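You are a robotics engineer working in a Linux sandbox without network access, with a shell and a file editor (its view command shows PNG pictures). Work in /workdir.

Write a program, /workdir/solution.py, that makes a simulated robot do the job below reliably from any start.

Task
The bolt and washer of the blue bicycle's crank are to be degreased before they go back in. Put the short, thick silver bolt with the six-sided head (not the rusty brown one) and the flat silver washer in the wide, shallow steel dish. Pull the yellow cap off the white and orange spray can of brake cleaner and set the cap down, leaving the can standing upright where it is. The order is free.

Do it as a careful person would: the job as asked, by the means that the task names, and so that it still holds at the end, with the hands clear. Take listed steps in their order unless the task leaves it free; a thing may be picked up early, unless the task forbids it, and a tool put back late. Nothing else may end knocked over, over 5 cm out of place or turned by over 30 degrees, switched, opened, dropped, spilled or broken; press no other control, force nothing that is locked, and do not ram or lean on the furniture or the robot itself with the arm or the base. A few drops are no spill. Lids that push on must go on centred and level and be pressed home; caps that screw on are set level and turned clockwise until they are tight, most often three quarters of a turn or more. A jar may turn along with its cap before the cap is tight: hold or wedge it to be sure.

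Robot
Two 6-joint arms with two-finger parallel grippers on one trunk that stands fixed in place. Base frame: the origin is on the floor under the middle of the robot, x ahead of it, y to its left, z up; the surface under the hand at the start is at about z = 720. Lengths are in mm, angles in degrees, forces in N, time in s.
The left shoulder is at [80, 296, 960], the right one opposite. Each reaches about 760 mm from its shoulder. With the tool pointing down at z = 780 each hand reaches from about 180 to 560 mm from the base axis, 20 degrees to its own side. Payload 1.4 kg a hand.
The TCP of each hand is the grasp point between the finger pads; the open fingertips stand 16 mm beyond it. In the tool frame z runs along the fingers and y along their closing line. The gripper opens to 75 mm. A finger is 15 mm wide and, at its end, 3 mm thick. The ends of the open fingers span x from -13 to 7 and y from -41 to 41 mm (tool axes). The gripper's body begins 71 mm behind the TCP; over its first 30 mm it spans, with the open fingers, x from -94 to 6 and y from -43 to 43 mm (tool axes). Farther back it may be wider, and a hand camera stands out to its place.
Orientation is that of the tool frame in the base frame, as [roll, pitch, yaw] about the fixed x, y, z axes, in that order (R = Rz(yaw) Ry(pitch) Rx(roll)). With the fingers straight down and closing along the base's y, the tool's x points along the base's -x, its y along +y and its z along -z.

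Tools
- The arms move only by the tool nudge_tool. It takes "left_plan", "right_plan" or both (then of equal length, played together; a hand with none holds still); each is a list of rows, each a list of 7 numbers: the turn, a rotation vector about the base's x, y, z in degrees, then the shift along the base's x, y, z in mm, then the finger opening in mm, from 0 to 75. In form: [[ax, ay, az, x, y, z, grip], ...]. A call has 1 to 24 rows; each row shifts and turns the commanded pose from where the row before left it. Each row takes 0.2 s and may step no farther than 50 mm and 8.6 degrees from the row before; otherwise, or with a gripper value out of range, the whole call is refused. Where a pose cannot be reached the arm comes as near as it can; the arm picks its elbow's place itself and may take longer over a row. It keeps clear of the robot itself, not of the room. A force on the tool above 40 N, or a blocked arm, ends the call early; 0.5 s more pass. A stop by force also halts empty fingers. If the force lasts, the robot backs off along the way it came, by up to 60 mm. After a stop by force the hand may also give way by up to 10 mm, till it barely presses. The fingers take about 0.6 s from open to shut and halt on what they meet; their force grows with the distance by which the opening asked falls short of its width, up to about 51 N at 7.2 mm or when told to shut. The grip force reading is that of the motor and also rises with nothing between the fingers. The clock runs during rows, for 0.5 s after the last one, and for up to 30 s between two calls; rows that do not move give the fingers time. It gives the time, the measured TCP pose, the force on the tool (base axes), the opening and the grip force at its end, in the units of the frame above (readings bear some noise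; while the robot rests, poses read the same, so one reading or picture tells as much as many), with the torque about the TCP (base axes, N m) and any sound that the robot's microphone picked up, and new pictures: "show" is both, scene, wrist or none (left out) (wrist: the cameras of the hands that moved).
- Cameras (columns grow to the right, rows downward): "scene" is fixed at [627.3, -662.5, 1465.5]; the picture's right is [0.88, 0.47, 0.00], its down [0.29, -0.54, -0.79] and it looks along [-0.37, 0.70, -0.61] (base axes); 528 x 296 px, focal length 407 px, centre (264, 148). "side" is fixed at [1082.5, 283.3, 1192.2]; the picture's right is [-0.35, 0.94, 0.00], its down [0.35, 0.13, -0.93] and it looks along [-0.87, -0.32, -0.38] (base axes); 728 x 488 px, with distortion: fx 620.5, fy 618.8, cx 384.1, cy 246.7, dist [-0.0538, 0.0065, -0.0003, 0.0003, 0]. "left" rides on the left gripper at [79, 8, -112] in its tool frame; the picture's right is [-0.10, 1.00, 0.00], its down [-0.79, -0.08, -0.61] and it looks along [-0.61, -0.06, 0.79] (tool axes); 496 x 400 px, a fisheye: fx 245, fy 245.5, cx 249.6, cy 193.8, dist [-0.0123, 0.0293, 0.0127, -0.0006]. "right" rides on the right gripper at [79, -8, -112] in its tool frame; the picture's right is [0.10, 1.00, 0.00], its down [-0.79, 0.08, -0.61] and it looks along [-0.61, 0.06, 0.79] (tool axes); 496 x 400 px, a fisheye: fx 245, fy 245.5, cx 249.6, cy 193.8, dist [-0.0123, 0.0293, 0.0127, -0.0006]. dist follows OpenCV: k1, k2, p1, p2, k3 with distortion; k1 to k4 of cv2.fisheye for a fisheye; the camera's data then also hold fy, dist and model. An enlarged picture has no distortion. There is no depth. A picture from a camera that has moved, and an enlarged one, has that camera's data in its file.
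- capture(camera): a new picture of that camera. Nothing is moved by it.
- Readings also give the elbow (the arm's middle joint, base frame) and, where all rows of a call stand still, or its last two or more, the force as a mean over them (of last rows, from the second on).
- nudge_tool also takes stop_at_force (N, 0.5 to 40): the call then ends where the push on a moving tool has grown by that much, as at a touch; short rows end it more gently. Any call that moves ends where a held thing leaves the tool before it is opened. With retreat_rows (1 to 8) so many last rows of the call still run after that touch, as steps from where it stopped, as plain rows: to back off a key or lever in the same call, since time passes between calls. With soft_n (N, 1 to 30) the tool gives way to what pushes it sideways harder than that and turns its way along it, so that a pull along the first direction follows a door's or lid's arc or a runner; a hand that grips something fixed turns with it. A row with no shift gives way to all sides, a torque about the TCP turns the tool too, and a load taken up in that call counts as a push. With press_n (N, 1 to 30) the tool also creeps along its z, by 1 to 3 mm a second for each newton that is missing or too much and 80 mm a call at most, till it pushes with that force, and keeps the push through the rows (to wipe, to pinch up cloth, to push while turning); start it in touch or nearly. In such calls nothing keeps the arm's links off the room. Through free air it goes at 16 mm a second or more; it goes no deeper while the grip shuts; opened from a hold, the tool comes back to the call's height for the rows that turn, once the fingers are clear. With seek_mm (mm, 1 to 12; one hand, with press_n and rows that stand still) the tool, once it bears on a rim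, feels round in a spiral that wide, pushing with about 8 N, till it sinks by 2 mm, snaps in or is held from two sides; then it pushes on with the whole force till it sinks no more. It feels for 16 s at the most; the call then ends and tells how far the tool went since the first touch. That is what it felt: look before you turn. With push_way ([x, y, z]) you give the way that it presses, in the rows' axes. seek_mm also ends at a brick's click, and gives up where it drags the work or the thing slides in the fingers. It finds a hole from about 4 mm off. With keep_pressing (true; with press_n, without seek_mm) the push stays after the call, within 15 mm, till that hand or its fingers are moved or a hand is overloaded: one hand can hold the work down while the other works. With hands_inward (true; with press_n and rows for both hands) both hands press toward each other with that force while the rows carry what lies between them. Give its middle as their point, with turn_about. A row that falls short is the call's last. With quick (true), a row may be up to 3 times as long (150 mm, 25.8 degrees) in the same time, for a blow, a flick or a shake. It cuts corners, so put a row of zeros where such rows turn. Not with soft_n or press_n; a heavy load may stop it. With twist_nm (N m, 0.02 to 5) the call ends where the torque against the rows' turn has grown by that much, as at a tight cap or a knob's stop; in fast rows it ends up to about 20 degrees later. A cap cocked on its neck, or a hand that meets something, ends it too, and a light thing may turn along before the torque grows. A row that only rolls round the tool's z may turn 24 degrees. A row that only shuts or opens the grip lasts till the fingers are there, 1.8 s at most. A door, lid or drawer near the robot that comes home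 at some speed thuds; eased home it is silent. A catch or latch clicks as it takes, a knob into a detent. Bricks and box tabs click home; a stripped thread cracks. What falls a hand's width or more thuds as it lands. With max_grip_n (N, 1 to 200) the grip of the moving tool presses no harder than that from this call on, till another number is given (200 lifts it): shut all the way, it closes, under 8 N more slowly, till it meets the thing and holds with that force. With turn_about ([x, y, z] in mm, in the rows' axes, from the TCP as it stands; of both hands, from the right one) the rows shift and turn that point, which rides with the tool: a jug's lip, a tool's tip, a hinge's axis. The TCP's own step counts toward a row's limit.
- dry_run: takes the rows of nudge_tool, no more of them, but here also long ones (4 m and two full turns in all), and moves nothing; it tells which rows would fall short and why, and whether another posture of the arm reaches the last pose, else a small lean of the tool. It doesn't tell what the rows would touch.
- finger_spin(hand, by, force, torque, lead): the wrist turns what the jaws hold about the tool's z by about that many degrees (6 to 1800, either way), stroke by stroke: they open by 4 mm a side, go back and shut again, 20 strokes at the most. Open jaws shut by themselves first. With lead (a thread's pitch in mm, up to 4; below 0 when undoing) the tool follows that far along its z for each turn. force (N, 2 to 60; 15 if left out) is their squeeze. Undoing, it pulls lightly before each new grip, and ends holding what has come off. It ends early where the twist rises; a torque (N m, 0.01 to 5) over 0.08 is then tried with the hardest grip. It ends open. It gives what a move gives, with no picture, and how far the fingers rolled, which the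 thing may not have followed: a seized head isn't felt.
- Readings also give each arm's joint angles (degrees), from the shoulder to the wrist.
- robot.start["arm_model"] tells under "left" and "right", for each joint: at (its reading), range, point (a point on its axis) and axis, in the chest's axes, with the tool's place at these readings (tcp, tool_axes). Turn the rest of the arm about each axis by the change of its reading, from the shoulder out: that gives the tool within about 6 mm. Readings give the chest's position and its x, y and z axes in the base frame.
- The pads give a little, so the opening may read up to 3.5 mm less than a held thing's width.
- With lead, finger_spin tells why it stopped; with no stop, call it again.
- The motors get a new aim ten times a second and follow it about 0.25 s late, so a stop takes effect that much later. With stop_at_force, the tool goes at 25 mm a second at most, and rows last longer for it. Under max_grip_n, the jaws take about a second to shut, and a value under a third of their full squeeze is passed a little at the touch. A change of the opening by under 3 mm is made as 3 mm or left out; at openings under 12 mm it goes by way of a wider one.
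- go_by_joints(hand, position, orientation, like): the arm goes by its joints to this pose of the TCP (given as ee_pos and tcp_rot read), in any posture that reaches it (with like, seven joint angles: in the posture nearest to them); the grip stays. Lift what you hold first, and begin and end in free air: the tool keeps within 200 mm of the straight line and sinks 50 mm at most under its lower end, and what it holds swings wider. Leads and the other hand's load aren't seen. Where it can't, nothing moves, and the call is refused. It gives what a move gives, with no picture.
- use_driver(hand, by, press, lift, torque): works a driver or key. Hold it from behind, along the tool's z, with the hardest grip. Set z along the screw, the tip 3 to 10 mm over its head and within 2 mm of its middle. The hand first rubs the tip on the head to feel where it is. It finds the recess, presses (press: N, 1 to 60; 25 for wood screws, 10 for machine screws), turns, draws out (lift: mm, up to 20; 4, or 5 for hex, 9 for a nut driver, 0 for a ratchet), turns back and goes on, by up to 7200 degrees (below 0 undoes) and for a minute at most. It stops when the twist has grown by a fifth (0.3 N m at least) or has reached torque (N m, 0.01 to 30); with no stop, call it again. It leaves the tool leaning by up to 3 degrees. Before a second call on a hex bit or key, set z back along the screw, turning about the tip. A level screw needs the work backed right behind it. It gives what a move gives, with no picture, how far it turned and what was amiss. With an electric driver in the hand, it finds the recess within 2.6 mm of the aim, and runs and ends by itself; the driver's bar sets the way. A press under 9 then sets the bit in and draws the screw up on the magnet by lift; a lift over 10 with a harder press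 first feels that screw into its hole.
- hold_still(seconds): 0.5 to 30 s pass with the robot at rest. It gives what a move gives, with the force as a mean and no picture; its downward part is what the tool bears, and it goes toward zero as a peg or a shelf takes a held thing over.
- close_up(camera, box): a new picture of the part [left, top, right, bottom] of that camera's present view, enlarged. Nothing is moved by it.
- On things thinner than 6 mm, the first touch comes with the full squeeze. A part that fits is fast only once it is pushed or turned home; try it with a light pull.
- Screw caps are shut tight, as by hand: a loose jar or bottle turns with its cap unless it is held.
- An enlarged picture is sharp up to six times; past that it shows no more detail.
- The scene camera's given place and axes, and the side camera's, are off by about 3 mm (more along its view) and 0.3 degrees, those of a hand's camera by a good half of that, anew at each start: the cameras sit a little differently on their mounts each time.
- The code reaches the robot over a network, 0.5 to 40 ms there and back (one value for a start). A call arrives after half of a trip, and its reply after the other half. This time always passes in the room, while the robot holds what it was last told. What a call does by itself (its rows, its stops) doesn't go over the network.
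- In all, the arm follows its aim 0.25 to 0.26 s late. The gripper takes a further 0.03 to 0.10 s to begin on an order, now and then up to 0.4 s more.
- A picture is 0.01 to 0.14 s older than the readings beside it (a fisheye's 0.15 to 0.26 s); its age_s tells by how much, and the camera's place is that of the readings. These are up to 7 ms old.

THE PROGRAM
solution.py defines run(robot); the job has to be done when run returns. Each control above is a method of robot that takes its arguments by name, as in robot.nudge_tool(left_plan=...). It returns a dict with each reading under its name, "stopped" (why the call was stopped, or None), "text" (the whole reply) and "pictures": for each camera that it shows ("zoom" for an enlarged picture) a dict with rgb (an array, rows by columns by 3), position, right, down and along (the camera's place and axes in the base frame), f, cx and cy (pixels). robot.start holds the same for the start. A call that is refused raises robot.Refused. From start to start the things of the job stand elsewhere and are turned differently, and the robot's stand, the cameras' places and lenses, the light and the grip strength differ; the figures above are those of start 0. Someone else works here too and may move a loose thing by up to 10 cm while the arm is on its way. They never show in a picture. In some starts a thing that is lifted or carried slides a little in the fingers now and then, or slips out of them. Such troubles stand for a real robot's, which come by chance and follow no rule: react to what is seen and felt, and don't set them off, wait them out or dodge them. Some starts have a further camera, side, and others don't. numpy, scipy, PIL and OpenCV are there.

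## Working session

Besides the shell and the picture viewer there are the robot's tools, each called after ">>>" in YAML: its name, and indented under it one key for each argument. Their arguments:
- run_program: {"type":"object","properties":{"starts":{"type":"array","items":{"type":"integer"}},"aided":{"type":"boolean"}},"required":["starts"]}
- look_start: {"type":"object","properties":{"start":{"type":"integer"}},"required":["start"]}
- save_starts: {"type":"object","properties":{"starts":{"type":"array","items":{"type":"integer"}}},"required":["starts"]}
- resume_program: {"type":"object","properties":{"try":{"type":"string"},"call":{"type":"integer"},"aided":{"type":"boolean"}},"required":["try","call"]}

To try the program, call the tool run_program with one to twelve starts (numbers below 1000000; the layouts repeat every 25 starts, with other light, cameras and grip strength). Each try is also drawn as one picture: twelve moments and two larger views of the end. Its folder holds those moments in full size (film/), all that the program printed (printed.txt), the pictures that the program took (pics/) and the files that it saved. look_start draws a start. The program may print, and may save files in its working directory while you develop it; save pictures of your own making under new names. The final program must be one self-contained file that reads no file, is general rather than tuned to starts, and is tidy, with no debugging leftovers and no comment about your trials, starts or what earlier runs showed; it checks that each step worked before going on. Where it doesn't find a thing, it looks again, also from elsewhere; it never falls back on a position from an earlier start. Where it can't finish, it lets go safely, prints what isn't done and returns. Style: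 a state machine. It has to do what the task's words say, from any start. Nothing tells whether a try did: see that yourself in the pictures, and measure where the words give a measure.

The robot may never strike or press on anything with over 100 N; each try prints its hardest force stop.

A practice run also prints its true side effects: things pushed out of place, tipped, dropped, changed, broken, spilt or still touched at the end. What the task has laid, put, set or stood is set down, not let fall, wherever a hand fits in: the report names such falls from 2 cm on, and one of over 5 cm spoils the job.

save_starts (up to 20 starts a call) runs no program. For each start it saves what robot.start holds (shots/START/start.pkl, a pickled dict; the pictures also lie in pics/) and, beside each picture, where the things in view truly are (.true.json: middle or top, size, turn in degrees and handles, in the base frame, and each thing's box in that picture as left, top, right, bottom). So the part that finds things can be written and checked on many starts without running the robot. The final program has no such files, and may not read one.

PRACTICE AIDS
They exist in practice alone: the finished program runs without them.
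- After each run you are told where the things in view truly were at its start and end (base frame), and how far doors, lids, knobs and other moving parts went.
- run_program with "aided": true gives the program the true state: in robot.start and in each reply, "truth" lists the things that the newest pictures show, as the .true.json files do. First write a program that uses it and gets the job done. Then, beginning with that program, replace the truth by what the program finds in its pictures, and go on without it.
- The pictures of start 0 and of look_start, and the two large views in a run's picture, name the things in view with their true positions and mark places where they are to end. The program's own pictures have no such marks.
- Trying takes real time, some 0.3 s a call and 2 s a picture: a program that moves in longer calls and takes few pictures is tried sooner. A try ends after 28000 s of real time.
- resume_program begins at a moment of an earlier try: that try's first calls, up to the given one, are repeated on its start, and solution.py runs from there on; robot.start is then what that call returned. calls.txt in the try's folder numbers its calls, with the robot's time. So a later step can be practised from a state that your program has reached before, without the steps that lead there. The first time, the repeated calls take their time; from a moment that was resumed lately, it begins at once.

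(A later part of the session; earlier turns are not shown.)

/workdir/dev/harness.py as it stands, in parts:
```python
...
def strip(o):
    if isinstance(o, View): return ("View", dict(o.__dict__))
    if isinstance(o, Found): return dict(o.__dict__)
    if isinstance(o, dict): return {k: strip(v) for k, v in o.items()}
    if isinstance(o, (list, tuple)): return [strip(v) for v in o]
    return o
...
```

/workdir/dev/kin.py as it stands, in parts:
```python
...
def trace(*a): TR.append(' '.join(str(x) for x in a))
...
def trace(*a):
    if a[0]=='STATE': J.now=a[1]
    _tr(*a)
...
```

```bash
cd /workdir && sed -n '61,120p;185,243p;409,500p' runs/025_start30/trace.txt | grep -v "track" | cut -c1-170
```

```text
[101 76] STATE plan_pick
[101 76] option left 320.22 [576.99  41.29 736.83 -16.54  35.     0.  ]
[101 76] option right 306.52 [576.35  38.01 736.43  33.22  40.     0.  ]
[101 76] STATE approach
[101 76] route right 18 0 [[540.0, -174.0, 965.0, 59.0, 39.0, -0.0], [290.0, -400.0, 985.0, -0.0, 5.0, -0.0]]
[102 86]    nudge right 17 [ 296.5 -404.6  983.2] F [ 1.9 -1.2  0.3] w 75.00 g 0.00 
[103 87]    nudge left 3 [544.1 166.9 954.3] F [-5.7  0.2 -2.1] w 38.10 g 0.10 
[103 87] route left 18 0 [[538.0, 169.0, 961.0, -60.0, 40.0, -0.0], [548.0, 77.0, 949.0, -15.0, 32.0, 0.0]]
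[104 90]    nudge left 13 [553.4  82.5 945.3] F [-5.3  2.5 -1.6] w 38.10 g 0.00 
[105 90] locate left True [547.65  81.36 950.74] [-0.13  2.36 -1.62] [ 0.39  0.03 -0.01]
[106 90] route left 18 0 [[548.0, 81.0, 951.0, -15.0, 32.0, 0.0], [577.0, 41.0, 837.0, -17.0, 35.0, 0.0]]
[107 93]    nudge left 7 [581.4  43.3 833.8] F [-10.3   6.5   0.7] w 38.10 g 0.20 
[108 93] locate left True [575.7   43.31 840.37] [0.08 0.72 0.86] [ 0.09  0.01 -0.01]
[110 93] sight washer <[580.   38.8 721. ] fit 0.97> [ 0.  -1.6  0. ] 1
[110 93] route left 18 0 [[576.0, 43.0, 840.0, -17.0, 35.0, 0.0], [577.0, 40.0, 769.0, -17.0, 35.0, 0.0]]
[111 95]    nudge left 4 [585.2  38.5 771.2] F [ 0.7 -0.3  0.6] w 38.10 g 0.00 
[112 95] locate left True [580.48  38.58 776.94] [ 0.75 -0.59 -0.89] [ 0.    0.06 -0.01]
[114 95] sight washer <[580.   38.8 721. ] fit 0.96> [0. 0. 0.] 1
[114 95] STATE pinch
[114 95] creep left [ -3.49   1.11 -26.11] [0.18 0.29 0.08]
[115 96]    nudge left 3 [583.7  39.  764.2] F [0.6 0.  1.2] w 38.10 g 0.00 
[115 96] creep left [ -2.03   0.56 -19.12] [0.22 0.38 0.08]
[116 97]    nudge left 3 [581.5  40.  756. ] F [ 1.7 -0.9  1.6] w 38.10 g 0.10 
[116 97] creep left [  0.1   -0.5  -10.85] [0.15 0.19 0.08]
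[117 98]    nudge left 2 [581.9  39.4 751.4] F [ 1.8 -0.8  1.2] w 38.10 g 0.00 
[117 98] creep left [-0.3   0.04 -6.33] [0.34 0.44 0.14]
[118 99]    nudge left 2 [582.8  39.5 750. ] F [ 0.3 -0.2  3.2] w 38.10 g 0.10 
[118 99] creep left [-1.2  -0.11 -4.96] [0.37 0.54 0.14]
[119 100]    nudge left 2 [582.   39.2 748.5] F [0.9 0.  2.8] w 38.10 g 0.10 
[119 100] creep left [-0.4   0.2  -3.44] [0.37 0.54 0.14]
[120 101]    nudge left 2 [580.9  39.3 745.1] F [-0.5 -0.7  1.7] w 38.10 g 0.10 
[120 101] creep left [ 0.68  0.08 -0.01] [0.33 0.45 0.24]
[121 101] locate left True [576.25  39.4  750.86] [-0.06 -0.21  0.02] [0.05 0.02 0.09]
[123 101] sight washer <[580.   38.4 721. ] fit 0.96> [ 0.  -0.4  0. ] 1
[123 101] creep left [  0.74  -0.11 -14.03] [0.28 0.42 0.15]
[124 102]    nudge left 2 [580.5  39.4 740.7] F [0.5 0.7 1.9] w 38.10 g 0.10 
[124 102] creep left [ 1.11 -0.25 -9.61] [0.28 0.42 0.05]
[125 104]    nudge left 2 [579.2  40.6 734.3] F [-3.7  2.7  2.7] w 38.10 g 0.00 
[125 104] creep left [ 2.34 -1.51 -3.07] [ 0.03 -0.02 -0.01]
[126 104]    nudge left 2 [579.9  39.8 731.7] F [-5.9  4.8  1.1] w 38.10 g 0.00 
[126 104] creep left [ 1.64 -0.75 -0.43] [-0.01 -0.11  0.09]
[127 105]    nudge left 2 [581.3  38.7 731.3] F [-5.2  4.2  2.4] w 38.10 g 0.10 
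[127 105] creep left [ 0.27  0.33 -0.05] [ 0.03 -0.01  0.09]
[128 106]    nudge left 2 [581.4  38.6 731.1] F [-7.2  3.9  3.1] w 38.10 g 0.40 
[128 106] creep left [0.17 0.43 0.13] [0.06 0.08 0.09]
[129 107]    nudge left 2 [583.6  37.6 730.9] F [-10.3   5.2   3.7] w 38.10 g 0.00 
[129 107] creep left [-1.99  1.38  0.23] [0.21 0.45 0.09]
[130 108]    nudge left 3 [583.3  38.4 730.9] F [ 2.9 -2.2  2.5] w 38.10 g 0.10 
[130 108] down [ 1.71 -0.58 -0.29 -0.09  0.19 -0.04]
[131 110]    nudge left 3 [583.2  38.2 730.8] F [ 1.3 -1.9  2.4] w 0.00 g 41.50 
[131 110] TROUBLE the fingers missed the washer
[131 110] STATE recover
[204 146] STATE approach
[204 146] route right 18 0 [[304.0, -301.0, 964.0, 0.0, 10.0, -0.0], [290.0, -400.0, 985.0, -0.0, 5.0, -0.0]]
[205 156]    nudge right 6 [ 290.4 -404.4  982.7] F [-2.8  1.7 -2.6] w 75.00 g 0.20 
[205 156] route left 18 0 [[303.0, 299.0, 964.0, -0.0, 10.0, 0.0], [539.0, 69.0, 948.0, -53.0, 33.0, 0.0]]
[206 160]    nudge left 16 [547.8  71.9 951.7] F [-0.6  0.7  1. ] w 38.10 g 0.10 
[207 160] locate left True [541.38  72.85 957.36] [ 0.81  1.26 -1.23] [0.06 0.23 0.33]
[208 160] route left 18 0 [[541.0, 73.0, 957.0, -52.0, 33.0, 1.0], [559.0, 43.0, 837.0, -57.0, 35.0, 0.0]]
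[209 163]    nudge left 7 [566.7  44.3 836.7] F [-6.3  3.1  0.5] w 38.10 g 0.00 
[210 163] locate left True [561.31  46.14 844.14] [ 0.56 -0.3   1.78] [ 0.05 -0.16  0.14]
[212 163] sight washer <[561.2  38.8 721. ] fit 0.96> [ 0.8 -1.2  0. ] 1
[212 163] route left 18 0 [[561.0, 46.0, 844.0, -57.0, 35.0, 0.0], [560.0, 41.0, 769.0, -57.0, 35.0, 0.0]]
[213 165]    nudge left 5 [567.3  41.  769.3] F [0.3 0.4 1.7] w 38.10 g 0.00 
[214 165] locate left True [561.58  43.28 775.01] [-0.82 -0.14 -1.72] [ 0.09  0.3  -0.07]
[216 165] sight washer <[558.8  39.6 721. ] fit 0.97> [-2.4  0.8  0. ] 1
[216 165] STATE pinch
[216 165] creep left [ -4.47  -1.03 -24.18] [ 0.15  0.69 -0.11]
[217 166]    nudge left 3 [564.5  40.3 761.2] F [0.9 0.5 0.7] w 38.10 g 0.10 
[217 166] creep left [ -1.7   -0.33 -16.03] [ 0.07  0.64 -0.01]
[218 168]    nudge left 3 [563.8  39.3 757. ] F [-1.1  0.6  2.2] w 38.10 g 0.00 
[218 168] creep left [ -0.99   0.65 -11.86] [0.2  0.81 0.14]
[219 168]    nudge left 2 [560.5  40.7 747.5] F [-1.   0.9  0.9] w 38.10 g 0.10 
[219 168] creep left [ 2.21 -0.78 -2.09] [-0.25 -0.23  0.06]
[220 169]    nudge left 2 [561.2  40.5 746.1] F [-5.5  2.4  1.9] w 38.10 g 0.00 
[220 169] creep left [ 1.51 -0.6  -0.67] [-0.33 -0.28  0.05]
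[221 169] locate left True [555.21  42.85 751.59] [-0.39 -0.    0.09] [-0.07  0.01 -0.15]
[223 169] sight washer <[558.8  39.6 721. ] fit 0.97> [0. 0. 0.] 1
[223 169] creep left [  1.9   -0.6  -14.75] [-0.27 -0.29  0.2 ]
[224 171]    nudge left 3 [562.5  40.  741. ] F [-6.   3.   1.4] w 38.10 g 0.10 
[224 171] creep left [ 0.59 -0.17 -9.6 ] [-0.27 -0.48  0.2 ]
[225 172]    nudge left 2 [562.3  39.9 737.8] F [-6.2  2.8  2.3] w 38.10 g 0.10 
[225 172] creep left [ 0.78 -0.1  -6.36] [-0.32 -0.61  0.26]
[226 173]    nudge left 2 [562.5  40.1 735.9] F [-5.4  2.5  2.4] w 38.10 g 0.20 
[226 173] creep left [ 0.58 -0.33 -4.46] [-0.32 -0.61  0.25]
[227 174]    nudge left 2 [563.8  39.1 733.6] F [-5.8  3.   2.1] w 38.10 g 0.10 
[227 174] creep left [-0.71  0.65 -2.19] [-0.31 -0.41  0.15]
[228 175]    nudge left 2 [564.8  39.1 733.1] F [-4.7  2.   1.5] w 38.10 g 0.10 
[228 175] creep left [-1.69  0.61 -1.74] [-0.18 -0.24  0.2 ]
[229 176]    nudge left 2 [566.9  38.2 733.7] F [ 0.  -0.1  1.3] w 38.10 g 0.10 
[229 176] creep left [-3.75  1.47 -2.47] [0.08 0.31 0.2 ]
[230 176]    nudge left 2 [565.2  38.1 731.6] F [1.4 0.3 2.6] w 38.10 g 0.30 
[230 176] creep left [-2.06  1.59 -0.37] [0.09 0.3  0.2 ]
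[231 177]    nudge left 2 [565.2  38.3 731.5] F [ 2.9 -0.8  4.6] w 38.10 g 0.50 
[231 177] creep left [-2.05  1.36 -0.31] [0.25 0.41 0.3 ]
[232 178]    nudge left 2 [564.9  38.2 731.3] F [ 3.9 -0.9  4.1] w 38.10 g 0.30 
[232 178] creep left [-1.73  1.46 -0.21] [0.52 0.75 0.21]
[233 179]    nudge left 2 [564.9  38.4 731.1] F [ 3.8 -0.4  5.3] w 38.10 g 0.00 
[233 179] creep left [-1.72  1.21 -0.06] [0.85 0.75 0.34]
[234 180]    nudge left 2 [565.6  39.1 730.9] F [-2.9  0.6  3.2] w 38.10 g 0.00 
[234 180] down [ 2.43 -0.49 -0.15 -0.23  1.03  0.18]
[235 181]    nudge left 3 [564.7  39.4 730.8] F [-2.   1.2  3.7] w 0.00 g 40.80 
[235 181] TROUBLE the fingers missed the washer
[364 276] STATE plan_pick
[364 276] option left 302.59 [ 453.57 -175.77  753.41  -50.42   45.      0.  ]
[364 276] option right 297.51 [ 453.18 -182.35  754.61   16.67   30.      0.  ]
[364 276] STATE approach
[365 278]    nudge left 3 [500.8 195.4 794.2] F [-0.4 -0.1 -2.3] w 37.80 g 0.00 
[365 278] route left 18 0 [[496.0, 195.0, 802.0, -14.0, 35.0, -0.0], [447.0, -154.0, 947.0, -48.0, 43.0, 0.0]]
[366 280]    nudge left 6 [485.2  98.  828.5] F [ 1.4  0.3 -2.1] w 37.80 g 0.10 
[367 280] locate left True [479.42  97.89 835.86] [ 0.63  2.86 -0.07] [ 0.   -0.04  0.14]
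[369 282]    nudge left 6 [475.6  -5.3 881.7] F [-4.6  3.6 -0.7] w 37.80 g 0.00 
[370 282] locate left True [467.94  -7.42 888.32] [ 0.64  0.23 -0.65] [ 0.06 -0.08  0.16]
[372 285]    nudge left 8 [ 460.5 -147.8  948.8] F [-4.   4.4 -0.3] w 37.80 g 0.10 
[373 285] locate left True [ 449.83 -151.56  954.  ] [-0.09 -0.05 -0.47] [0.14 0.01 0.09]
[374 285] route left 18 0 [[450.0, -152.0, 954.0, -48.0, 44.0, -0.0], [454.0, -176.0, 853.0, -50.0, 45.0, 0.0]]
[375 287]    nudge left 6 [ 465.  -171.   857.7] F [-0.9  0.4  1.4] w 37.80 g 0.00 
[376 287] locate left True [ 455.39 -173.19  862.22] [ 0.58  0.13 -0.68] [ 0.05  0.08 -0.06]
[378 287] sight bolt <[ 458.4 -182.7  735.5] fit 0.66> [ 0.55 -1.7   0.  ] 1
[378 287] route left 18 0 [[455.0, -173.0, 862.0, -50.0, 45.0, -0.0], [454.0, -177.0, 785.0, -50.0, 45.0, 0.0]]
[379 291]    nudge left 5 [ 465.3 -174.9  788.8] F [-1.6  1.9  1.7] w 37.80 g 0.00 
[380 291] locate left True [ 456.03 -176.22  793.41] [-0.04 -0.19  0.19] [ 0.04 -0.01 -0.04]
[382 291] sight bolt <[ 458.5 -183.   735.5] fit 0.61> [ 0.1  -0.35  0.  ] 1
[382 291] STATE pinch
[382 291] creep left [ -1.81  -1.6  -26.  ] [ 0.28  0.26 -0.19]
[383 294]    nudge left 3 [ 463.9 -176.3  780.8] F [-1.5  1.4  1.6] w 37.80 g 0.10 
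[383 294] creep left [ -0.43  -0.32 -17.96] [0.28 0.26 0.01]
[384 295]    nudge left 3 [ 463.5 -176.9  775.4] F [-0.2  0.2  1.6] w 37.80 g 0.00 
[384 295] creep left [ -0.04   0.18 -12.56] [0.36 0.32 0.11]
[385 296]    nudge left 2 [ 462.6 -176.6  770.4] F [-0.4  1.5  1.6] w 37.80 g 0.00 
[385 296] creep left [ 0.81 -0.15 -7.49] [0.12 0.14 0.11]
[386 297]    nudge left 2 [ 462.2 -175.8  766.3] F [-2.   3.2  1.7] w 37.80 g 0.00 
[386 297] creep left [ 1.17 -0.99 -3.34] [-0.04  0.02  0.  ]
[387 298]    nudge left 2 [ 461.7 -175.4  760.2] F [-4.1  4.9  1.4] w 37.80 g 0.10 
[387 298] creep left [ 1.59 -1.44  2.87] [-0.41 -0.33  0.06]
[388 298] locate left True [ 452.31 -176.21  764.56] [-0.32  0.17  0.03] [ 0.    0.   -0.04]
[390 298] sight bolt <[ 459.5 -184.3  735.5] fit 0.59> [ 1.   -1.25  0.  ] 1
[390 298] creep left [  2.91  -2.87 -11.15] [-0.41 -0.33  0.1 ]
[391 301]    nudge left 2 [ 463.8 -177.6  757.4] F [-4.7  7.6  2.4] w 37.80 g 0.10 
[391 301] creep left [ 0.8  -0.77 -8.38] [-0.25 -0.21  0.1 ]
[392 302]    nudge left 2 [ 464.7 -178.7  755.2] F [-3.8  4.8  1.9] w 37.80 g 0.10 
[392 302] creep left [-0.11  0.27 -6.19] [-0.17 -0.15  0.11]
[393 303]    nudge left 2 [ 464.7 -178.9  752.5] F [-5.4  5.3  1.7] w 37.80 g 0.10 
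[393 303] creep left [-0.13  0.43 -3.45] [-0.25 -0.21  0.1 ]
[394 304]    nudge left 2 [ 465.5 -180.5  753.7] F [-1.3  2.2  1.5] w 37.80 g 0.00 
[394 304] creep left [-0.87  1.99 -4.77] [0.2  0.19 0.15]
[395 305]    nudge left 2 [ 466.1 -180.9  753.7] F [-0.2  0.5  2.5] w 37.80 g 0.00 
[395 305] creep left [-1.44  2.35 -4.84] [0.44 0.37 0.15]
[396 306]    nudge left 2 [ 465.2 -179.6  750.7] F [ 0.5 -0.2  0.9] w 37.80 g 0.00 
[396 306] creep left [-0.57  1.02 -1.83] [0.36 0.31 0.15]
[397 306]    nudge left 2 [ 465.5 -179.8  750. ] F [1.3 1.  1.3] w 37.80 g 0.10 
[397 306] creep left [-0.86  1.18 -1.18] [0.52 0.43 0.15]
[398 307]    nudge left 2 [ 465.  -178.9  748.4] F [ 0.3 -0.2  1.7] w 37.80 g 0.00 
[398 307] creep left [-0.38  0.27  0.43] [0.44 0.37 0.15]
[398 307] down [ 0.38 -0.27 -0.43 -0.15  0.57  0.01]
[399 309]    nudge left 3 [ 464.5 -178.7  746.1] F [-3.2  3.9  1.2] w 17.00 g 52.90 
[400 311]    nudge left 7 [ 460.8 -172.4  767.8] F [-0.2 -0.4 -2.4] w 17.00 g 52.90 
[400 311] STATE carry
[401 311] locate left True [ 450.48 -174.19  771.21] [-1.01 -0.72 -0.69] [ 0.12  0.06 -0.07]
[402 311] destination [469.4  182.54 767.21 -13.96  40.     0.  ]
[402 311] route left 18 500 [[450.0, -174.0, 771.0, -51.0, 43.0, 0.0], [421.0, 125.0, 835.0, -27.0, 35.0, 0.0], [469.0, 183.0, 812.0, -14.0, 40.0, 0.0]]
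[403 314]    nudge left 7 [445.4 -55.8 782.7] F [ 2.1 -2.6 -1.6] w 16.20 g 52.60 
[404 314] locate left True [435.47 -59.29 787.89] [-1.12 -1.1   0.74] [-0.23 -0.1  -0.27]
[406 315]    nudge left 6 [444.5 -52.6 784.6] F [-4.1  3.2  0.9] w 0.00 g 40.30 stopped in row 1 (left hand): the held thing left the tool; the commanded pose is now the 
[406 315] TROUBLE a move was stopped: stopped in row 1 (left hand): the held thing left the tool; the commanded pose is now the measured one
[406 315] STATE recover
[407 316]    nudge left 4 [444.5 -52.7 784.7] F [-2.8  1.7 -0.3] w 0.00 g 40.90  heard: thud, thud
[408 317]    nudge right 2 [ 293.  -407.1  984.7] F [-0.1  0.1 -0.2] w 75.00 g 0.00 
[409 318]    nudge left 2 [444.6 -52.8 784.7] F [-2.5  1.8  2.1] w 0.00 g 40.80 
[410 319]    nudge left 3 [445.7 -53.5 785.6] F [-3.   2.5  0.4] w 38.10 g 0.10 
[411 322]    nudge left 8 [444.6 -52.3 823.8] F [ 0.2  0.7 -2.1] w 38.10 g 0.00 
[412 322] locate left True [435.52 -55.19 828.46] [ 1.01  1.23 -0.39] [ 0.   -0.03  0.2 ]
[413 322] route left 18 0 [[436.0, -55.0, 828.0, -42.0, 38.0, 0.0], [290.0, 400.0, 985.0, 0.0, 5.0, 0.0]]
[414 324]    nudge left 6 [409.9  46.6 855.8] F [ 3.2 -3.2 -0.6] w 38.10 g 0.10 
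[415 324] locate left True [401.7   41.8  860.68] [-0.75 -1.48  0.84] [-0.07 -0.14 -0.22]
```

```bash
cd /workdir && grep -l max_grip dev/* runs/*/solution.py; grep -h "max_grip" dev/* | head; echo; for f in runs/0{15,16,19,22,25}*/trace.txt; do awk -v f=$f '/STATE pinch/{p=1} p&&/ down /{getline; w=$0; sub(/.* w /,"w ",w); printf "%s %s\n", f, w; p=0}' $f; done | awk '{print $3}' | sort -n | uniq -c | awk '{printf "%s×%s ", $2,$1}'; echo; grep -H "left the tool\|slipped" runs/0{15,16,19,22,25}*/printed.txt | cut -c1-150
```

```text
dev/e7.py
runs/007_start0/solution.py
runs/008_start0/solution.py
runs/009_start0/solution.py
runs/010_start0/solution.py
runs/011_start4/solution.py
runs/012_start14/solution.py
runs/013_start14/solution.py
runs/017_start10/solution.py
runs/017_start12/solution.py
runs/017_start2/solution.py
runs/017_start23/solution.py
runs/018_start10/solution.py
runs/018_start12/solution.py
runs/018_start2/solution.py
runs/018_start23/solution.py
            arm.grip=0.0; arm.play(arm.still(8),max_grip_n=force); w=arm.width

0.00×16 1.40×1 12.60×1 12.70×1 12.80×2 12.90×7 13.90×1 14.00×1 14.40×2 14.50×1 14.60×8 17.00×3 17.10×2 17.20×2 17.30×2 17.40×1 17.50×3 17.60×2 17.70×1 17.80×7 17.90×11 18.00×4 18.10×2 18.20×2 20.70×1 64.20×1 64.40×1 64.60×1 64.90×2 65.10×2 65.30×1 65.70×1 
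runs/016_start19/printed.txt:pull_cap: a move was stopped: stopped in row 1 (right hand): the held thing left the tool; the commanded pose is now the 
runs/022_start16/printed.txt:recover: a move was stopped: stopped in row 4 (left hand): the held thing left the tool; the commanded pose is now the me
runs/025_start30/printed.txt:carry: a move was stopped: stopped in row 1 (left hand): the held thing left the tool; the commanded pose is now the meas
```

```bash
cd /workdir && cat dev/e7.py; for r in runs/017_start* runs/018_start*; do echo $r; cat $r/printed.txt $r/exp.txt 2>/dev/null | cut -c1-140 | head -16; done
```

```text
class Exp(Job):
    def missing(self): return [n for n in Job.missing(self) if n!="bolt"]
def MAIN(robot):
    J=Exp(robot); J.calibrate(); J.survey(); J.task="washer"; J.plan_pick(); arm=J.arm
    rng=np.random.default_rng(int(abs(robot.start["left_ee_pos"][0])*10))
    trials=[(t,o) for t in (20,30,45) for o in (-5,-2.5,0,2.5,5)]; rng.shuffle(trials)
    force=float(rng.choice([200,14])); heading=J.stance[3]
    arm.set_grip(38.0); J.go_above(arm,J.stance); J.watch(arm)
    for tilt,off in trials:
        try:
            th=J.things["washer"]
            J.stance=pinching(th.place-UP,np.array([[heading,tilt,0.]]),2.0)[0]
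            J.go(arm,shifted(J.stance,up=32)); J.aim(J.rig.look(arm))
            arm.creep(shifted(J.stance,up=14)); J.aim(J.rig.look(arm))
            arm.creep(shifted(J.stance,ahead=off),beyond=8.0)
            before=J.things["washer"].place; e=arm.stance-J.stance; way=level_way(J.stance); side=np.cross(UP,way)
            arm.strain(arm.joints,-1.5*UP); e1=arm.stance-J.stance; e[2]=e1[2]-e[2]
            arm.grip=0.0; arm.play(arm.still(8),max_grip_n=force); w=arm.width
            e2=arm.stance-J.stance
            arm.move(shifted(arm.stance,up=6),8.0); arm.play(arm.still(3)); w2=arm.width
            arm.creep(shifted(J.stance,ahead=off),beyond=3.0)
            arm.let_go(38.0); arm.move(shifted(arm.stance,up=60),10.0)
            d=J.sight(J.rig.look(arm),55).place-before
            print("F%d tilt %2d off %4.1f: ahead %4.1f side %4.1f z %4.1f | shut ahead %4.1f w %4.1f %4.1f | washer moved %5.1f %5.1f"%(force,tilt,off,e[:3]@way,e[:3]@side,e[2],e2[:3]@way,w,w2,d@way,d@side))
        except Trouble as t:
            print(tilt,off,t, "w",arm.width)
            try:
                J.recover(); J.survey(); J.task="washer"; J.tries["washer"]=0; J.plan_pick(); arm=J.arm; heading=J.stance[3]
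                J.rest(J.rig.other(arm)); arm.set_grip(38.0); J.go_above(arm,J.stance); J.watch(arm)
            except Exception as t: print("gave up",t); return
runs/017_start10
F8 tilt 45 off  5.0: ahead  6.4 side  0.1 z -1.0 | shut ahead 11.1 w  0.0  0.0 | washer moved  -7.3   1.2
F8 tilt 45 off  2.5: ahead  6.2 side -0.4 z -0.7 | shut ahead  6.9 w  0.0  0.0 | washer moved  -8.4  -0.0
F8 tilt 30 off  2.5: ahead  0.4 side  0.4 z -1.1 | shut ahead 10.9 w  0.0  0.0 | washer moved  -9.9  -1.4
F8 tilt 30 off -2.5: ahead -2.0 side  0.1 z -1.2 | shut ahead  2.2 w  0.0  0.0 | washer moved  15.8   0.3
F8 tilt 45 off  0.0: ahead  2.2 side -0.3 z -1.0 | shut ahead  4.1 w 18.4 18.4 | washer moved  -2.6   1.2
F8 tilt 10 off -2.5: ahead -2.4 side -0.0 z -1.5 | shut ahead -0.9 w 18.4 18.4 | washer moved  -1.3   2.0
F8 tilt 30 off  5.0: ahead  5.0 side -0.5 z -0.8 | shut ahead  9.9 w  0.0  0.0 | washer moved  -8.5   2.3
F8 tilt 10 off  5.0: ahead  7.8 side  0.2 z -1.8 | shut ahead  8.4 w 18.8 18.8 | washer moved  -3.1   0.4
F8 tilt 30 off -5.0: ahead -6.3 side -0.6 z -1.5 | shut ahead  2.1 w 18.4 18.4 | washer moved   3.5   1.2
F8 tilt 10 off -5.0: ahead -5.1 side  0.1 z -1.9 | shut ahead  0.1 w 18.4 18.4 | washer moved  -0.1   0.9
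F8 tilt 10 off  0.0: ahead -1.2 side -0.7 z -1.7 | shut ahead  1.5 w 18.8 18.8 | washer moved   2.4   1.5
F8 tilt 10 off  2.5: ahead  3.5 side  0.2 z -1.0 | shut ahead  4.8 w 18.4 18.4 | washer moved  -0.6   0.1
F8 tilt 30 off  0.0: ahead -2.0 side  0.1 z -1.1 | shut ahead  8.2 w 18.4 18.4 | washer moved   2.0  -0.2
F8 tilt 45 off -2.5: ahead -1.1 side  0.4 z -0.7 | shut ahead  1.9 w 18.4 18.4 | washer moved  -2.9  -1.3
F8 tilt 45 off -5.0: ahead -6.0 side -0.2 z -1.0 | shut ahead  2.8 w 18.4 18.4 | washer moved  -1.4   0.1
calls 564, robot time 515, real 519, cpu 54
runs/017_start12
F8 tilt 45 off  5.0: ahead  5.3 side -0.2 z -0.8 | shut ahead 10.5 w  0.0  0.0 | washer moved  -7.6   0.4
F8 tilt 45 off -5.0: ahead -4.5 side  0.3 z -1.1 | shut ahead -3.0 w  0.0  0.0 | washer moved  12.0  -1.9
F8 tilt 45 off  2.5: ahead  2.8 side  0.1 z -1.1 | shut ahead  7.7 w  0.0  0.0 | washer moved  -9.5  -1.2
F8 tilt 30 off  0.0: ahead -1.4 side  0.2 z -1.2 | shut ahead  9.1 w  0.0  0.0 | washer moved -27.4   2.0
45 -2.5 a move was stopped: stopped in row 1 (left hand): the force on the tool passed its limit at 40 N (the readings are from after the st
F8 tilt 10 off  2.5: ahead  1.6 side  0.0 z -1.4 | shut ahead  3.2 w 18.6 18.6 | washer moved  -1.5  -0.7
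F8 tilt 10 off -2.5: ahead -2.6 side -0.2 z -2.7 | shut ahead -1.7 w 18.6 18.6 | washer moved   1.8   1.0
F8 tilt 30 off  2.5: ahead  2.0 side -0.3 z -1.0 | shut ahead  9.3 w 18.4 18.4 | washer moved   2.0   0.7
F8 tilt 30 off -2.5: ahead -1.8 side -0.3 z -1.4 | shut ahead  2.1 w 18.4 18.4 | washer moved   0.7   1.6
F8 tilt 10 off  0.0: ahead -0.2 side  0.3 z -1.7 | shut ahead  1.0 w 18.6 18.6 | washer moved   2.0   0.7
F8 tilt 10 off  5.0: ahead  5.0 side  0.2 z -1.4 | shut ahead  7.1 w 18.6 18.6 | washer moved  -1.3   1.0
F8 tilt 30 off -5.0: ahead -5.8 side -0.0 z -1.8 | shut ahead  0.9 w 18.7 18.7 | washer moved   1.8   1.5
F8 tilt 45 off  0.0: ahead -0.6 side -0.0 z -0.9 | shut ahead  5.4 w 18.6 18.6 | washer moved  -1.3   1.0
F8 tilt 10 off -5.0: ahead -4.9 side -0.1 z -1.5 | shut ahead -3.3 w 18.6 18.6 | washer moved   1.1  -0.1
F8 tilt 30 off  5.0: ahead  4.5 side -0.1 z -1.4 | shut ahead 13.6 w  0.0  0.0 | washer moved  -5.2  -0.7
calls 636, robot time 548, real 582, cpu 77
runs/017_start2
F200 tilt 10 off -5.0: ahead -5.5 side -0.3 z -2.1 | shut ahead -1.3 w  0.0  0.0 | washer moved   2.2  -2.3
F200 tilt 10 off  5.0: ahead  5.1 side -0.3 z -1.8 | shut ahead  8.8 w 17.9 17.9 | washer moved  -2.7   1.0
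F200 tilt 10 off  0.0: ahead -1.8 side -0.1 z -1.9 | shut ahead  0.1 w 17.9 17.9 | washer moved   1.4   2.1
F200 tilt 30 off -5.0: ahead -5.6 side  0.0 z -1.5 | shut ahead  0.4 w 17.9 17.9 | washer moved   4.6   1.9
F200 tilt 10 off  2.5: ahead  2.4 side -0.4 z -1.6 | shut ahead  4.2 w 17.9 17.9 | washer moved   0.6   0.5
F200 tilt 30 off  0.0: ahead -0.1 side  0.0 z -1.2 | shut ahead  1.7 w 17.9 17.9 | washer moved   1.3   1.0
F200 tilt 45 off -2.5: ahead -3.4 side -0.2 z -0.9 | shut ahead  2.7 w 17.9 17.9 | washer moved   6.3   4.2
F200 tilt 45 off -5.0: ahead -5.8 side  0.0 z -0.8 | shut ahead -0.5 w  0.0  0.0 | washer moved  36.8   7.5
F200 tilt 10 off -2.5: ahead -2.6 side -0.1 z -2.0 | shut ahead -2.2 w 17.9 17.9 | washer moved   4.3   0.2
F200 tilt 45 off  2.5: ahead  2.3 side -0.1 z -0.8 | shut ahead  8.8 w 17.5 17.5 | washer moved   2.2   1.7
F200 tilt 45 off  5.0: ahead  6.0 side  0.2 z -0.8 | shut ahead 10.0 w 17.9 17.9 | washer moved   3.9   1.4
F200 tilt 30 off -2.5: ahead -3.5 side -0.3 z -1.5 | shut ahead  1.2 w 17.9 17.9 | washer moved   0.4  -1.2
F200 tilt 45 off  0.0: ahead  1.0 side  0.2 z -0.7 | shut ahead  4.2 w 17.9 17.9 | washer moved  -0.7   3.0
F200 tilt 30 off  5.0: ahead  4.0 side  0.0 z -1.2 | shut ahead 10.4 w 17.9 17.9 | washer moved   2.6   0.5
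F200 tilt 30 off  2.5: ahead  4.7 side  0.3 z -1.2 | shut ahead  4.7 w 17.9 17.9 | washer moved  -2.9   1.9
calls 567, robot time 500, real 531, cpu 54
runs/017_start23
F200 tilt 45 off -2.5: ahead -2.8 side -0.2 z -0.3 | shut ahead  0.4 w 17.9 17.9 | washer moved   5.2  -0.1
F200 tilt 10 off -5.0: ahead -5.3 side -0.0 z -0.8 | shut ahead -3.1 w 17.9 17.9 | washer moved   2.3  -0.4
45 2.5 a move was stopped: stopped in row 1 (left hand): the force on the tool passed its limit at 40 N (the readings are from after the sto
F200 tilt 30 off -5.0: ahead -4.5 side  0.5 z -0.7 | shut ahead  0.3 w 17.9 17.9 | washer moved   3.1  -1.3
F200 tilt 10 off  2.5: ahead  1.5 side -0.1 z -0.9 | shut ahead  3.9 w 17.9 17.9 | washer moved  -0.7  -0.3
30 2.5 a move was stopped: stopped in row 2 (left hand): the held thing left the tool; the commanded pose is now the measured one w 0.0
45 -5 a move was stopped: stopped in row 1 (left hand): the force on the tool passed its limit at 40 N (the readings are from after the stop
45 5 a move was stopped: stopped in row 1 (left hand): the force on the tool passed its limit at 40 N (the readings are from after the stop)
F200 tilt 30 off -2.5: ahead -2.7 side -0.1 z -0.3 | shut ahead  0.0 w 17.9 17.9 | washer moved   0.5  -2.4
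F200 tilt 10 off  0.0: ahead -0.5 side -0.2 z -0.5 | shut ahead  1.5 w 17.9 17.9 | washer moved   0.1  -1.3
F200 tilt 10 off -2.5: ahead -3.0 side  0.0 z -0.9 | shut ahead -2.5 w 17.9 17.9 | washer moved  -0.5  -1.9
F200 tilt 30 off  5.0: ahead  4.7 side -0.5 z -0.5 | shut ahead  9.2 w 17.9 17.9 | washer moved   2.2  -1.3
F200 tilt 10 off  5.0: ahead  4.2 side -0.1 z -0.6 | shut ahead  5.8 w 17.9 17.9 | washer moved  -0.8  -1.2
F200 tilt 45 off  0.0: ahead  0.5 side -0.1 z -0.5 | shut ahead  4.4 w 17.9 17.9 | washer moved   1.2  -0.8
F200 tilt 30 off  0.0: ahead  1.4 side -0.2 z -0.7 | shut ahead  4.1 w 17.9 17.9 | washer moved   0.5  -1.1
calls 825, robot time 652, real 773, cpu 129
runs/018_start10
F14 tilt 45 off  5.0: ahead  6.9 side  0.3 z  0.4 | shut ahead  7.2 w  0.0  0.0 | washer moved  -9.0   0.1
F14 tilt 45 off  2.5: ahead  4.4 side  0.1 z  0.3 | shut ahead  3.8 w 18.4 18.4 | washer moved  -1.4   1.5
F14 tilt 30 off  2.5: ahead  2.6 side  0.0 z  0.6 | shut ahead  1.8 w 18.4 18.4 | washer moved   1.0   0.6
F14 tilt 30 off -2.5: ahead -2.4 side  0.1 z  0.6 | shut ahead -3.0 w 18.4 18.4 | washer moved   0.5   2.2
F14 tilt 45 off  0.0: ahead  0.8 side -0.5 z  1.0 | shut ahead  0.4 w 18.0 18.0 | washer moved   3.7   0.9
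20 -2.5 a move was stopped: stopped in row 3 (left hand): the held thing left the tool; the commanded pose is now the measured one w 0.0
F14 tilt 30 off  5.0: ahead  4.8 side  0.3 z  0.2 | shut ahead  4.5 w 18.4 18.4 | washer moved  -0.1  -1.4
F14 tilt 20 off  5.0: ahead  4.7 side -0.0 z  0.5 | shut ahead  4.4 w 18.4 18.4 | washer moved   1.6   0.5
30 -5 a move was stopped: stopped in row 3 (left hand): the held thing left the tool; the commanded pose is now the measured one w 0.0
F14 tilt 20 off -5.0: ahead -4.8 side -0.1 z  0.6 | shut ahead -5.9 w  0.0  0.0 | washer moved   0.7   0.4
20 0 a move was stopped: stopped in row 3 (left hand): the held thing left the tool; the commanded pose is now the measured one w 0.0
F14 tilt 20 off  2.5: ahead  2.3 side -0.1 z  0.5 | shut ahead  2.1 w 18.4 18.4 | washer moved   0.8  -0.5
F14 tilt 30 off  0.0: ahead -0.5 side  0.3 z  0.4 | shut ahead -1.3 w 18.0 18.4 | washer moved   1.9   0.7
F14 tilt 45 off -2.5: ahead -1.2 side  0.2 z  0.4 | shut ahead -1.6 w 18.0 18.0 | washer moved  -2.1  -0.3
45 -5 a move was stopped: stopped in row 4 (left hand): the held thing left the tool; the commanded pose is now the measured one w 0.0
calls 838, robot time 713, real 905, cpu 141
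runs/018_start12
F14 tilt 45 off  5.0: ahead  4.4 side -0.5 z  0.5 | shut ahead  3.7 w  0.0  0.0 | washer moved  -9.7  -0.3
F14 tilt 45 off -5.0: ahead -5.4 side -0.0 z  0.5 | shut ahead -5.8 w  0.0  0.0 | washer moved   5.7   0.1
F14 tilt 45 off  2.5: ahead  2.4 side -0.2 z  0.7 | shut ahead  1.7 w 21.1 21.1 | washer moved   0.0   0.0
F14 tilt 30 off  0.0: ahead -0.6 side  0.1 z  0.9 | shut ahead -1.3 w 18.6 18.6 | washer moved   2.3  -0.2
F14 tilt 45 off -2.5: ahead -0.7 side -0.2 z  1.0 | shut ahead -0.8 w 18.6 18.6 | washer moved   1.4   0.2
F14 tilt 20 off  2.5: ahead  1.9 side -0.3 z  0.6 | shut ahead  0.8 w 18.2 18.2 | washer moved   2.3  -0.2
F14 tilt 20 off -2.5: ahead -2.2 side -0.2 z  0.9 | shut ahead -2.8 w 18.4 18.4 | washer moved  -1.2  -0.5
F14 tilt 30 off  2.5: ahead  2.4 side -0.4 z  0.8 | shut ahead  1.3 w 18.2 18.2 | washer moved   0.5  -0.6
F14 tilt 30 off -2.5: ahead -3.0 side -0.3 z  0.8 | shut ahead -3.9 w 18.4 18.4 | washer moved   0.8  -0.4
F14 tilt 20 off  0.0: ahead -0.5 side -0.1 z  1.0 | shut ahead -2.1 w 18.2 18.2 | washer moved  -0.9  -0.8
F14 tilt 20 off  5.0: ahead  4.6 side  0.4 z  0.5 | shut ahead  4.2 w 18.4 18.4 | washer moved   1.9  -1.0
F14 tilt 30 off -5.0: ahead -6.0 side -0.1 z  1.2 | shut ahead -7.8 w  0.0  0.0 | washer moved  12.5   0.6
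F14 tilt 45 off  0.0: ahead  0.8 side  0.2 z  1.2 | shut ahead -0.0 w 18.2 18.2 | washer moved  -1.9   0.5
20 -5 a move was stopped: stopped in row 3 (left hand): the held thing left the tool; the commanded pose is now the measured one w 0.0
F14 tilt 30 off  5.0: ahead  4.4 side -0.2 z  0.5 | shut ahead  3.8 w 18.2 18.2 | washer moved   1.3  -1.0
calls 655, robot time 583, real 706, cpu 85
runs/018_start2
F200 tilt 20 off -5.0: ahead -5.5 side -0.4 z  0.8 | shut ahead -5.3 w  0.0  0.0 | washer moved   1.9  -2.6
F200 tilt 20 off  5.0: ahead  5.5 side  0.2 z  0.6 | shut ahead  5.1 w 18.2 18.2 | washer moved  -1.6   0.8
F200 tilt 20 off  0.0: ahead -0.1 side  0.2 z  0.6 | shut ahead -0.6 w 17.9 17.9 | washer moved   2.5   1.4
30 -5 a move was stopped: stopped in row 3 (left hand): the held thing left the tool; the commanded pose is now the measured one w 0.0
F200 tilt 20 off  2.5: ahead  1.5 side  0.3 z  0.6 | shut ahead  1.3 w 17.9 17.9 | washer moved   0.2  -0.3
F200 tilt 30 off  0.0: ahead -0.6 side -0.1 z  0.8 | shut ahead -1.2 w 17.9 17.9 | washer moved   1.2   2.4
F200 tilt 45 off -2.5: ahead -2.1 side  0.3 z  0.4 | shut ahead -2.5 w 17.9 17.9 | washer moved  -0.1   1.4
F200 tilt 45 off -5.0: ahead -6.6 side  0.6 z  0.6 | shut ahead -6.8 w  0.0  0.0 | washer moved   5.4   2.1
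F200 tilt 20 off -2.5: ahead -3.5 side  0.2 z  0.9 | shut ahead -3.8 w 17.9 17.9 | washer moved   1.1   1.8
F200 tilt 45 off  2.5: ahead  3.0 side  0.1 z  0.6 | shut ahead  3.1 w 17.9 17.9 | washer moved   0.5   1.4
F200 tilt 45 off  5.0: ahead  5.7 side  0.2 z  0.5 | shut ahead  5.3 w 17.9 17.9 | washer moved  -1.3   3.0
F200 tilt 30 off -2.5: ahead -2.6 side  0.3 z  0.9 | shut ahead -2.9 w 17.9 17.9 | washer moved   2.5   1.3
F200 tilt 45 off  0.0: ahead  0.1 side  0.1 z  0.7 | shut ahead -0.6 w 17.9 17.9 | washer moved   1.0   0.7
F200 tilt 30 off  5.0: ahead  3.8 side  0.3 z  0.6 | shut ahead  3.5 w 17.9 17.9 | washer moved   3.8   0.3
F200 tilt 30 off  2.5: ahead  3.4 side -0.2 z  0.7 | shut ahead  2.9 w 17.9 17.9 | washer moved  -1.8   1.1
calls 651, robot time 569, real 698, cpu 81
runs/018_start23
45 -2.5 a move was stopped: stopped in row 3 (left hand): the held thing left the tool; the commanded pose is now the measured one w 0.0
F200 tilt 20 off -5.0: ahead -6.1 side -0.3 z  0.6 | shut ahead -6.2 w 17.9 17.9 | washer moved   1.9  -0.5
F200 tilt 45 off  2.5: ahead  3.9 side -0.3 z  0.3 | shut ahead  3.3 w 17.9 17.9 | washer moved  -1.3  -0.1
F200 tilt 30 off -5.0: ahead -4.8 side -0.1 z  0.8 | shut ahead -4.8 w 17.9 17.9 | washer moved   1.1   0.5
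F200 tilt 20 off  2.5: ahead  1.1 side -0.3 z  0.6 | shut ahead  0.8 w 17.9 17.9 | washer moved   1.0  -0.4
F200 tilt 30 off  2.5: ahead  2.1 side  0.0 z  0.2 | shut ahead  1.7 w 17.9 17.9 | washer moved  -1.3  -0.1
F200 tilt 45 off -5.0: ahead -5.3 side -0.0 z  0.4 | shut ahead -5.7 w 17.9 17.9 | washer moved   0.4   1.0
F200 tilt 45 off  5.0: ahead  5.6 side  0.2 z  0.5 | shut ahead  5.2 w 17.9 17.5 | washer moved   2.0   0.4
F200 tilt 30 off -2.5: ahead -2.6 side  0.1 z  0.5 | shut ahead -2.8 w 17.9 17.9 | washer moved   2.6   1.1
F200 tilt 20 off  0.0: ahead -0.0 side -0.3 z  0.7 | shut ahead -0.3 w 17.9 17.9 | washer moved   2.5   0.2
F200 tilt 20 off -2.5: ahead -2.8 side -0.4 z  0.7 | shut ahead -2.8 w 17.9 17.9 | washer moved   2.7   0.7
F200 tilt 30 off  5.0: ahead  4.6 side -0.3 z  0.2 | shut ahead  4.2 w 17.9 17.9 | washer moved   2.5  -0.7
F200 tilt 20 off  5.0: ahead  5.3 side -0.3 z  0.4 | shut ahead  5.0 w 17.9 17.9 | washer moved   1.8   0.8
F200 tilt 45 off  0.0: ahead -2.0 side -0.2 z  0.6 | shut ahead -2.7 w 17.9 17.9 | washer moved   1.4   2.8
F200 tilt 30 off  0.0: ahead -1.1 side  0.0 z  0.5 | shut ahead -0.9 w 17.9 17.9 | washer moved   3.5   1.0
calls 642, robot time 543, real 693, cpu 81
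```

```bash
cd /workdir && cat > /tmp/bw.py <<'EOF'
import glob,re
for run in sorted(glob.glob('runs/0[12]*')):
    try: L=open(run+'/trace.txt').read().splitlines()
    except: continue
    task=None; i=0; tilt=None
    for i,l in enumerate(L):
        m=re.search(r'sight (\w+) (<.*>)',l)
        if m: task,fd=m[1],m[2]
        if 'STATE pinch' in l: st='pinch'
        elif 'STATE' in l: st=l.split()[-1]
        if ' down ' in l and st=='pinch' and task=='bolt':
            ws=[]; z=[]
            for l2 in L[i+1:]:
                if 'STATE set_down' in l2 or 'TROUBLE' in l2: end=l2.split('] ')[1][:40]; break
                m=re.search(r' w (\S+)',l2)
                if m and (not ws or ws[-1]!=m[1]): ws.append(m[1])
            zs=[float(re.search(r'nudge \w+ \d+ \[(.*?)\]',x)[1].split()[2]) for x in L[i-2:i+2] if 'nudge' in x]
            opt=[x for x in L[:i] if 'option' in x][-2:]
            o=max(opt,key=lambda x:float(x.split()[4]))
            print(run[5:],fd,'tilt',o.strip(']').split()[-2],'dz',l.split('[')[2].split()[2],'sink %.1f'%(zs[-1]-zs[0]),ws,end)
EOF
python3 /tmp/bw.py
```

```text
015_start0 <[430.2 -80.4 735. ] fit 0.66> tilt 20. dz 0.38 sink 0.1 ['12.90'] STATE set_down
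015_start12 <[ 539.5 -294.1  735. ] fit 0.64> tilt 30. dz -0.94 sink -0.1 ['14.60'] STATE set_down
015_start12 <[ 717.1 -128.3  729.3][-0.81 -0.47  0.36] fit 0.67> tilt 45. dz -1.32 sink 5.5 ['0.00'] TROUBLE the fingers missed the bolt
015_start3 <[ 489.6 -174.5  735. ] fit 0.63> tilt 30. dz 0. sink 0.4 ['12.70'] STATE set_down
015_start7 <[ 561.1 -211.8  735. ] fit 0.65> tilt 30. dz -1.38 sink 1.6 ['12.80'] STATE set_down
016_start10 <[ 556.7 -110.   735.5] fit 0.68> tilt 15. dz -0.59 sink -0.7 ['17.60', '12.80'] STATE set_down
016_start10 <[341.7  18.2 735.5] fit 0.65> tilt 25. dz 0.66 sink -0.3 ['14.40'] STATE set_down
016_start19 <[ 373.6 -229.7  735.5] fit 0.56> tilt 40. dz -0.02 sink 0.0 ['14.60'] STATE set_down
016_start2 <[ 358.7 -161.8  735.5] fit 0.66> tilt 25. dz -2.05 sink -1.0 ['17.10', '14.10'] STATE set_down
016_start23 <[ 464.  -281.4  735.5] fit 0.59> tilt 10. dz -0.52 sink -0.2 ['12.90'] STATE set_down
016_start5 <[ 461.8 -179.3  735.5] fit 0.57> tilt 45. dz -0.05 sink -0.4 ['14.60', '14.40'] STATE set_down
016_start8 <[583.7 -51.5 735.5] fit 0.59> tilt 45. dz -0.08 sink 0.5 ['12.80'] STATE set_down
019_start1 <[ 335.8 -286.4  735.5] fit 0.63> tilt 45. dz -0.89 sink 0.4 ['14.60', '23.60', '75.00', '0.00'] TROUBLE slip
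019_start19 <[ 374.  -229.7  735.5] fit 0.59> tilt 40. dz -0.51 sink 0.5 ['14.60', '23.50', '75.10', '0.00'] TROUBLE slip
019_start19 <[ 371.1 -224.8  735.5] fit 0.62> tilt 35. dz -0.76 sink -0.5 ['12.60'] STATE set_down
019_start21 <[ 383.5 -119.5  735.5] fit 0.66> tilt 20. dz -2.23 sink 1.7 ['12.90', '21.70', '74.90', '0.00'] TROUBLE slip
019_start23 <[ 464.  -281.4  735.5] fit 0.59> tilt 10. dz 0.29 sink -1.0 ['12.90', '21.70', '38.00', '21.70', '0.00'] TROUBLE slip
019_start23 <[337.7   1.1 728.5][ 0. -0. -1.] fit 0.59> tilt 25. dz 0.11 sink -0.8 ['17.50'] STATE set_down
019_start5 <[ 461.8 -177.5  735.5] fit 0.62> tilt 30. dz 0.06 sink -0.5 ['14.00', '23.00', '38.50', '23.00', '0.00'] TROUBLE slip
019_start9 <[ 316.7 -110.1  729.3][-0.93  0.2  -0.31] fit 0.54> tilt 10. dz -0.25 sink 0.0 ['17.40', '26.30', '75.10', '0.00'] TROUBLE slip
019_start9 <[297.1 101.2 729.3][-0.   -0.95 -0.31] fit 0.63> tilt 5. dz 0.08 sink -0.1 ['17.00'] STATE set_down
022_start1 <[ 335.8 -286.8  735.5] fit 0.62> tilt 45. dz 0.26 sink 0.2 ['14.60', '23.60', '75.00', '0.00'] TROUBLE slip
022_start1 <[496.9  88.9 728.5][ 0.  0. -1.] fit 0.54> tilt 25. dz -1.07 sink 0.1 ['17.30'] STATE set_down
022_start16 <[ 365.9 -122.6  735.5] fit 0.64> tilt 20. dz -1.58 sink 2.0 ['12.90', '21.80', '74.90', '0.00'] TROUBLE slip
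022_start16 <[288.1  73.1 729.3][ 0.9  -0.29 -0.31] fit 0.58> tilt 5. dz 0.14 sink -0.5 ['17.20'] STATE set_down
022_start19 <[ 373.1 -229.7  735.5] fit 0.56> tilt 40. dz 0.46 sink 0.0 ['14.60', '23.50', '75.10', '0.00'] TROUBLE slip
022_start19 <[ 360.7 -207.3  729.1][-0.46  0.8   0.37] fit 0.80> tilt 30. dz -0.86 sink -1.9 ['17.30'] STATE set_down
022_start21 <[ 383.9 -119.9  735.5] fit 0.68> tilt 25. dz -1.19 sink -1.5 ['17.10', '16.70', '25.80', '38.00', '0.00'] TROUBLE slip
022_start21 <[307.  -99.7 728.5][ 0.  0. -1.] fit 0.66> tilt 10. dz -1.39 sink 0.4 ['17.50'] STATE set_down
022_start5 <[ 461.3 -178.   735.5] fit 0.65> tilt 30. dz -0.87 sink -0.2 ['13.90', '22.90', '38.00', '22.90', '0.00'] TROUBLE slip
022_start5 <[555.3 -34.8 729.3][-0.93  0.2  -0.31] fit 0.70> tilt 40. dz 0.43 sink 0.6 ['17.50'] STATE set_down
022_start9 <[ 361.9 -143.8  735.5] fit 0.67> tilt 25. dz 0.28 sink -0.1 ['12.90', '21.80', '75.10', '0.00'] TROUBLE slip
022_start9 <[332.6  44.4 729.3][-0.9   0.29 -0.31] fit 0.57> tilt 30. dz 0.2 sink 0.3 ['17.00'] STATE set_down
025_start16 <[ 365.9 -122.6  735.5] fit 0.62> tilt 20. dz -0.07 sink 0.1 ['14.50'] STATE set_down
025_start19 <[ 373.1 -229.3  735.5] fit 0.59> tilt 35. dz -1.26 sink -0.1 ['14.60'] STATE set_down
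025_start21 <[ 383.9 -119.9  735.5] fit 0.68> tilt 25. dz -0.16 sink 0.9 ['12.90'] STATE set_down
025_start30 <[ 459.5 -184.3  735.5] fit 0.59> tilt 45. dz -0.43 sink -2.3 ['17.00', '16.20', '0.00'] TROUBLE a move was stopped: stopped in r
025_start5 <[ 461.8 -179.8  735.5] fit 0.58> tilt 45. dz -0.95 sink -0.2 ['14.40', '14.60'] STATE set_down
025_start7 <[ 588.5 -151.8  729.1][0.38 0.85 0.37] fit 0.66> tilt 35. dz 0.46 sink 0.0 ['17.20'] STATE set_down
```

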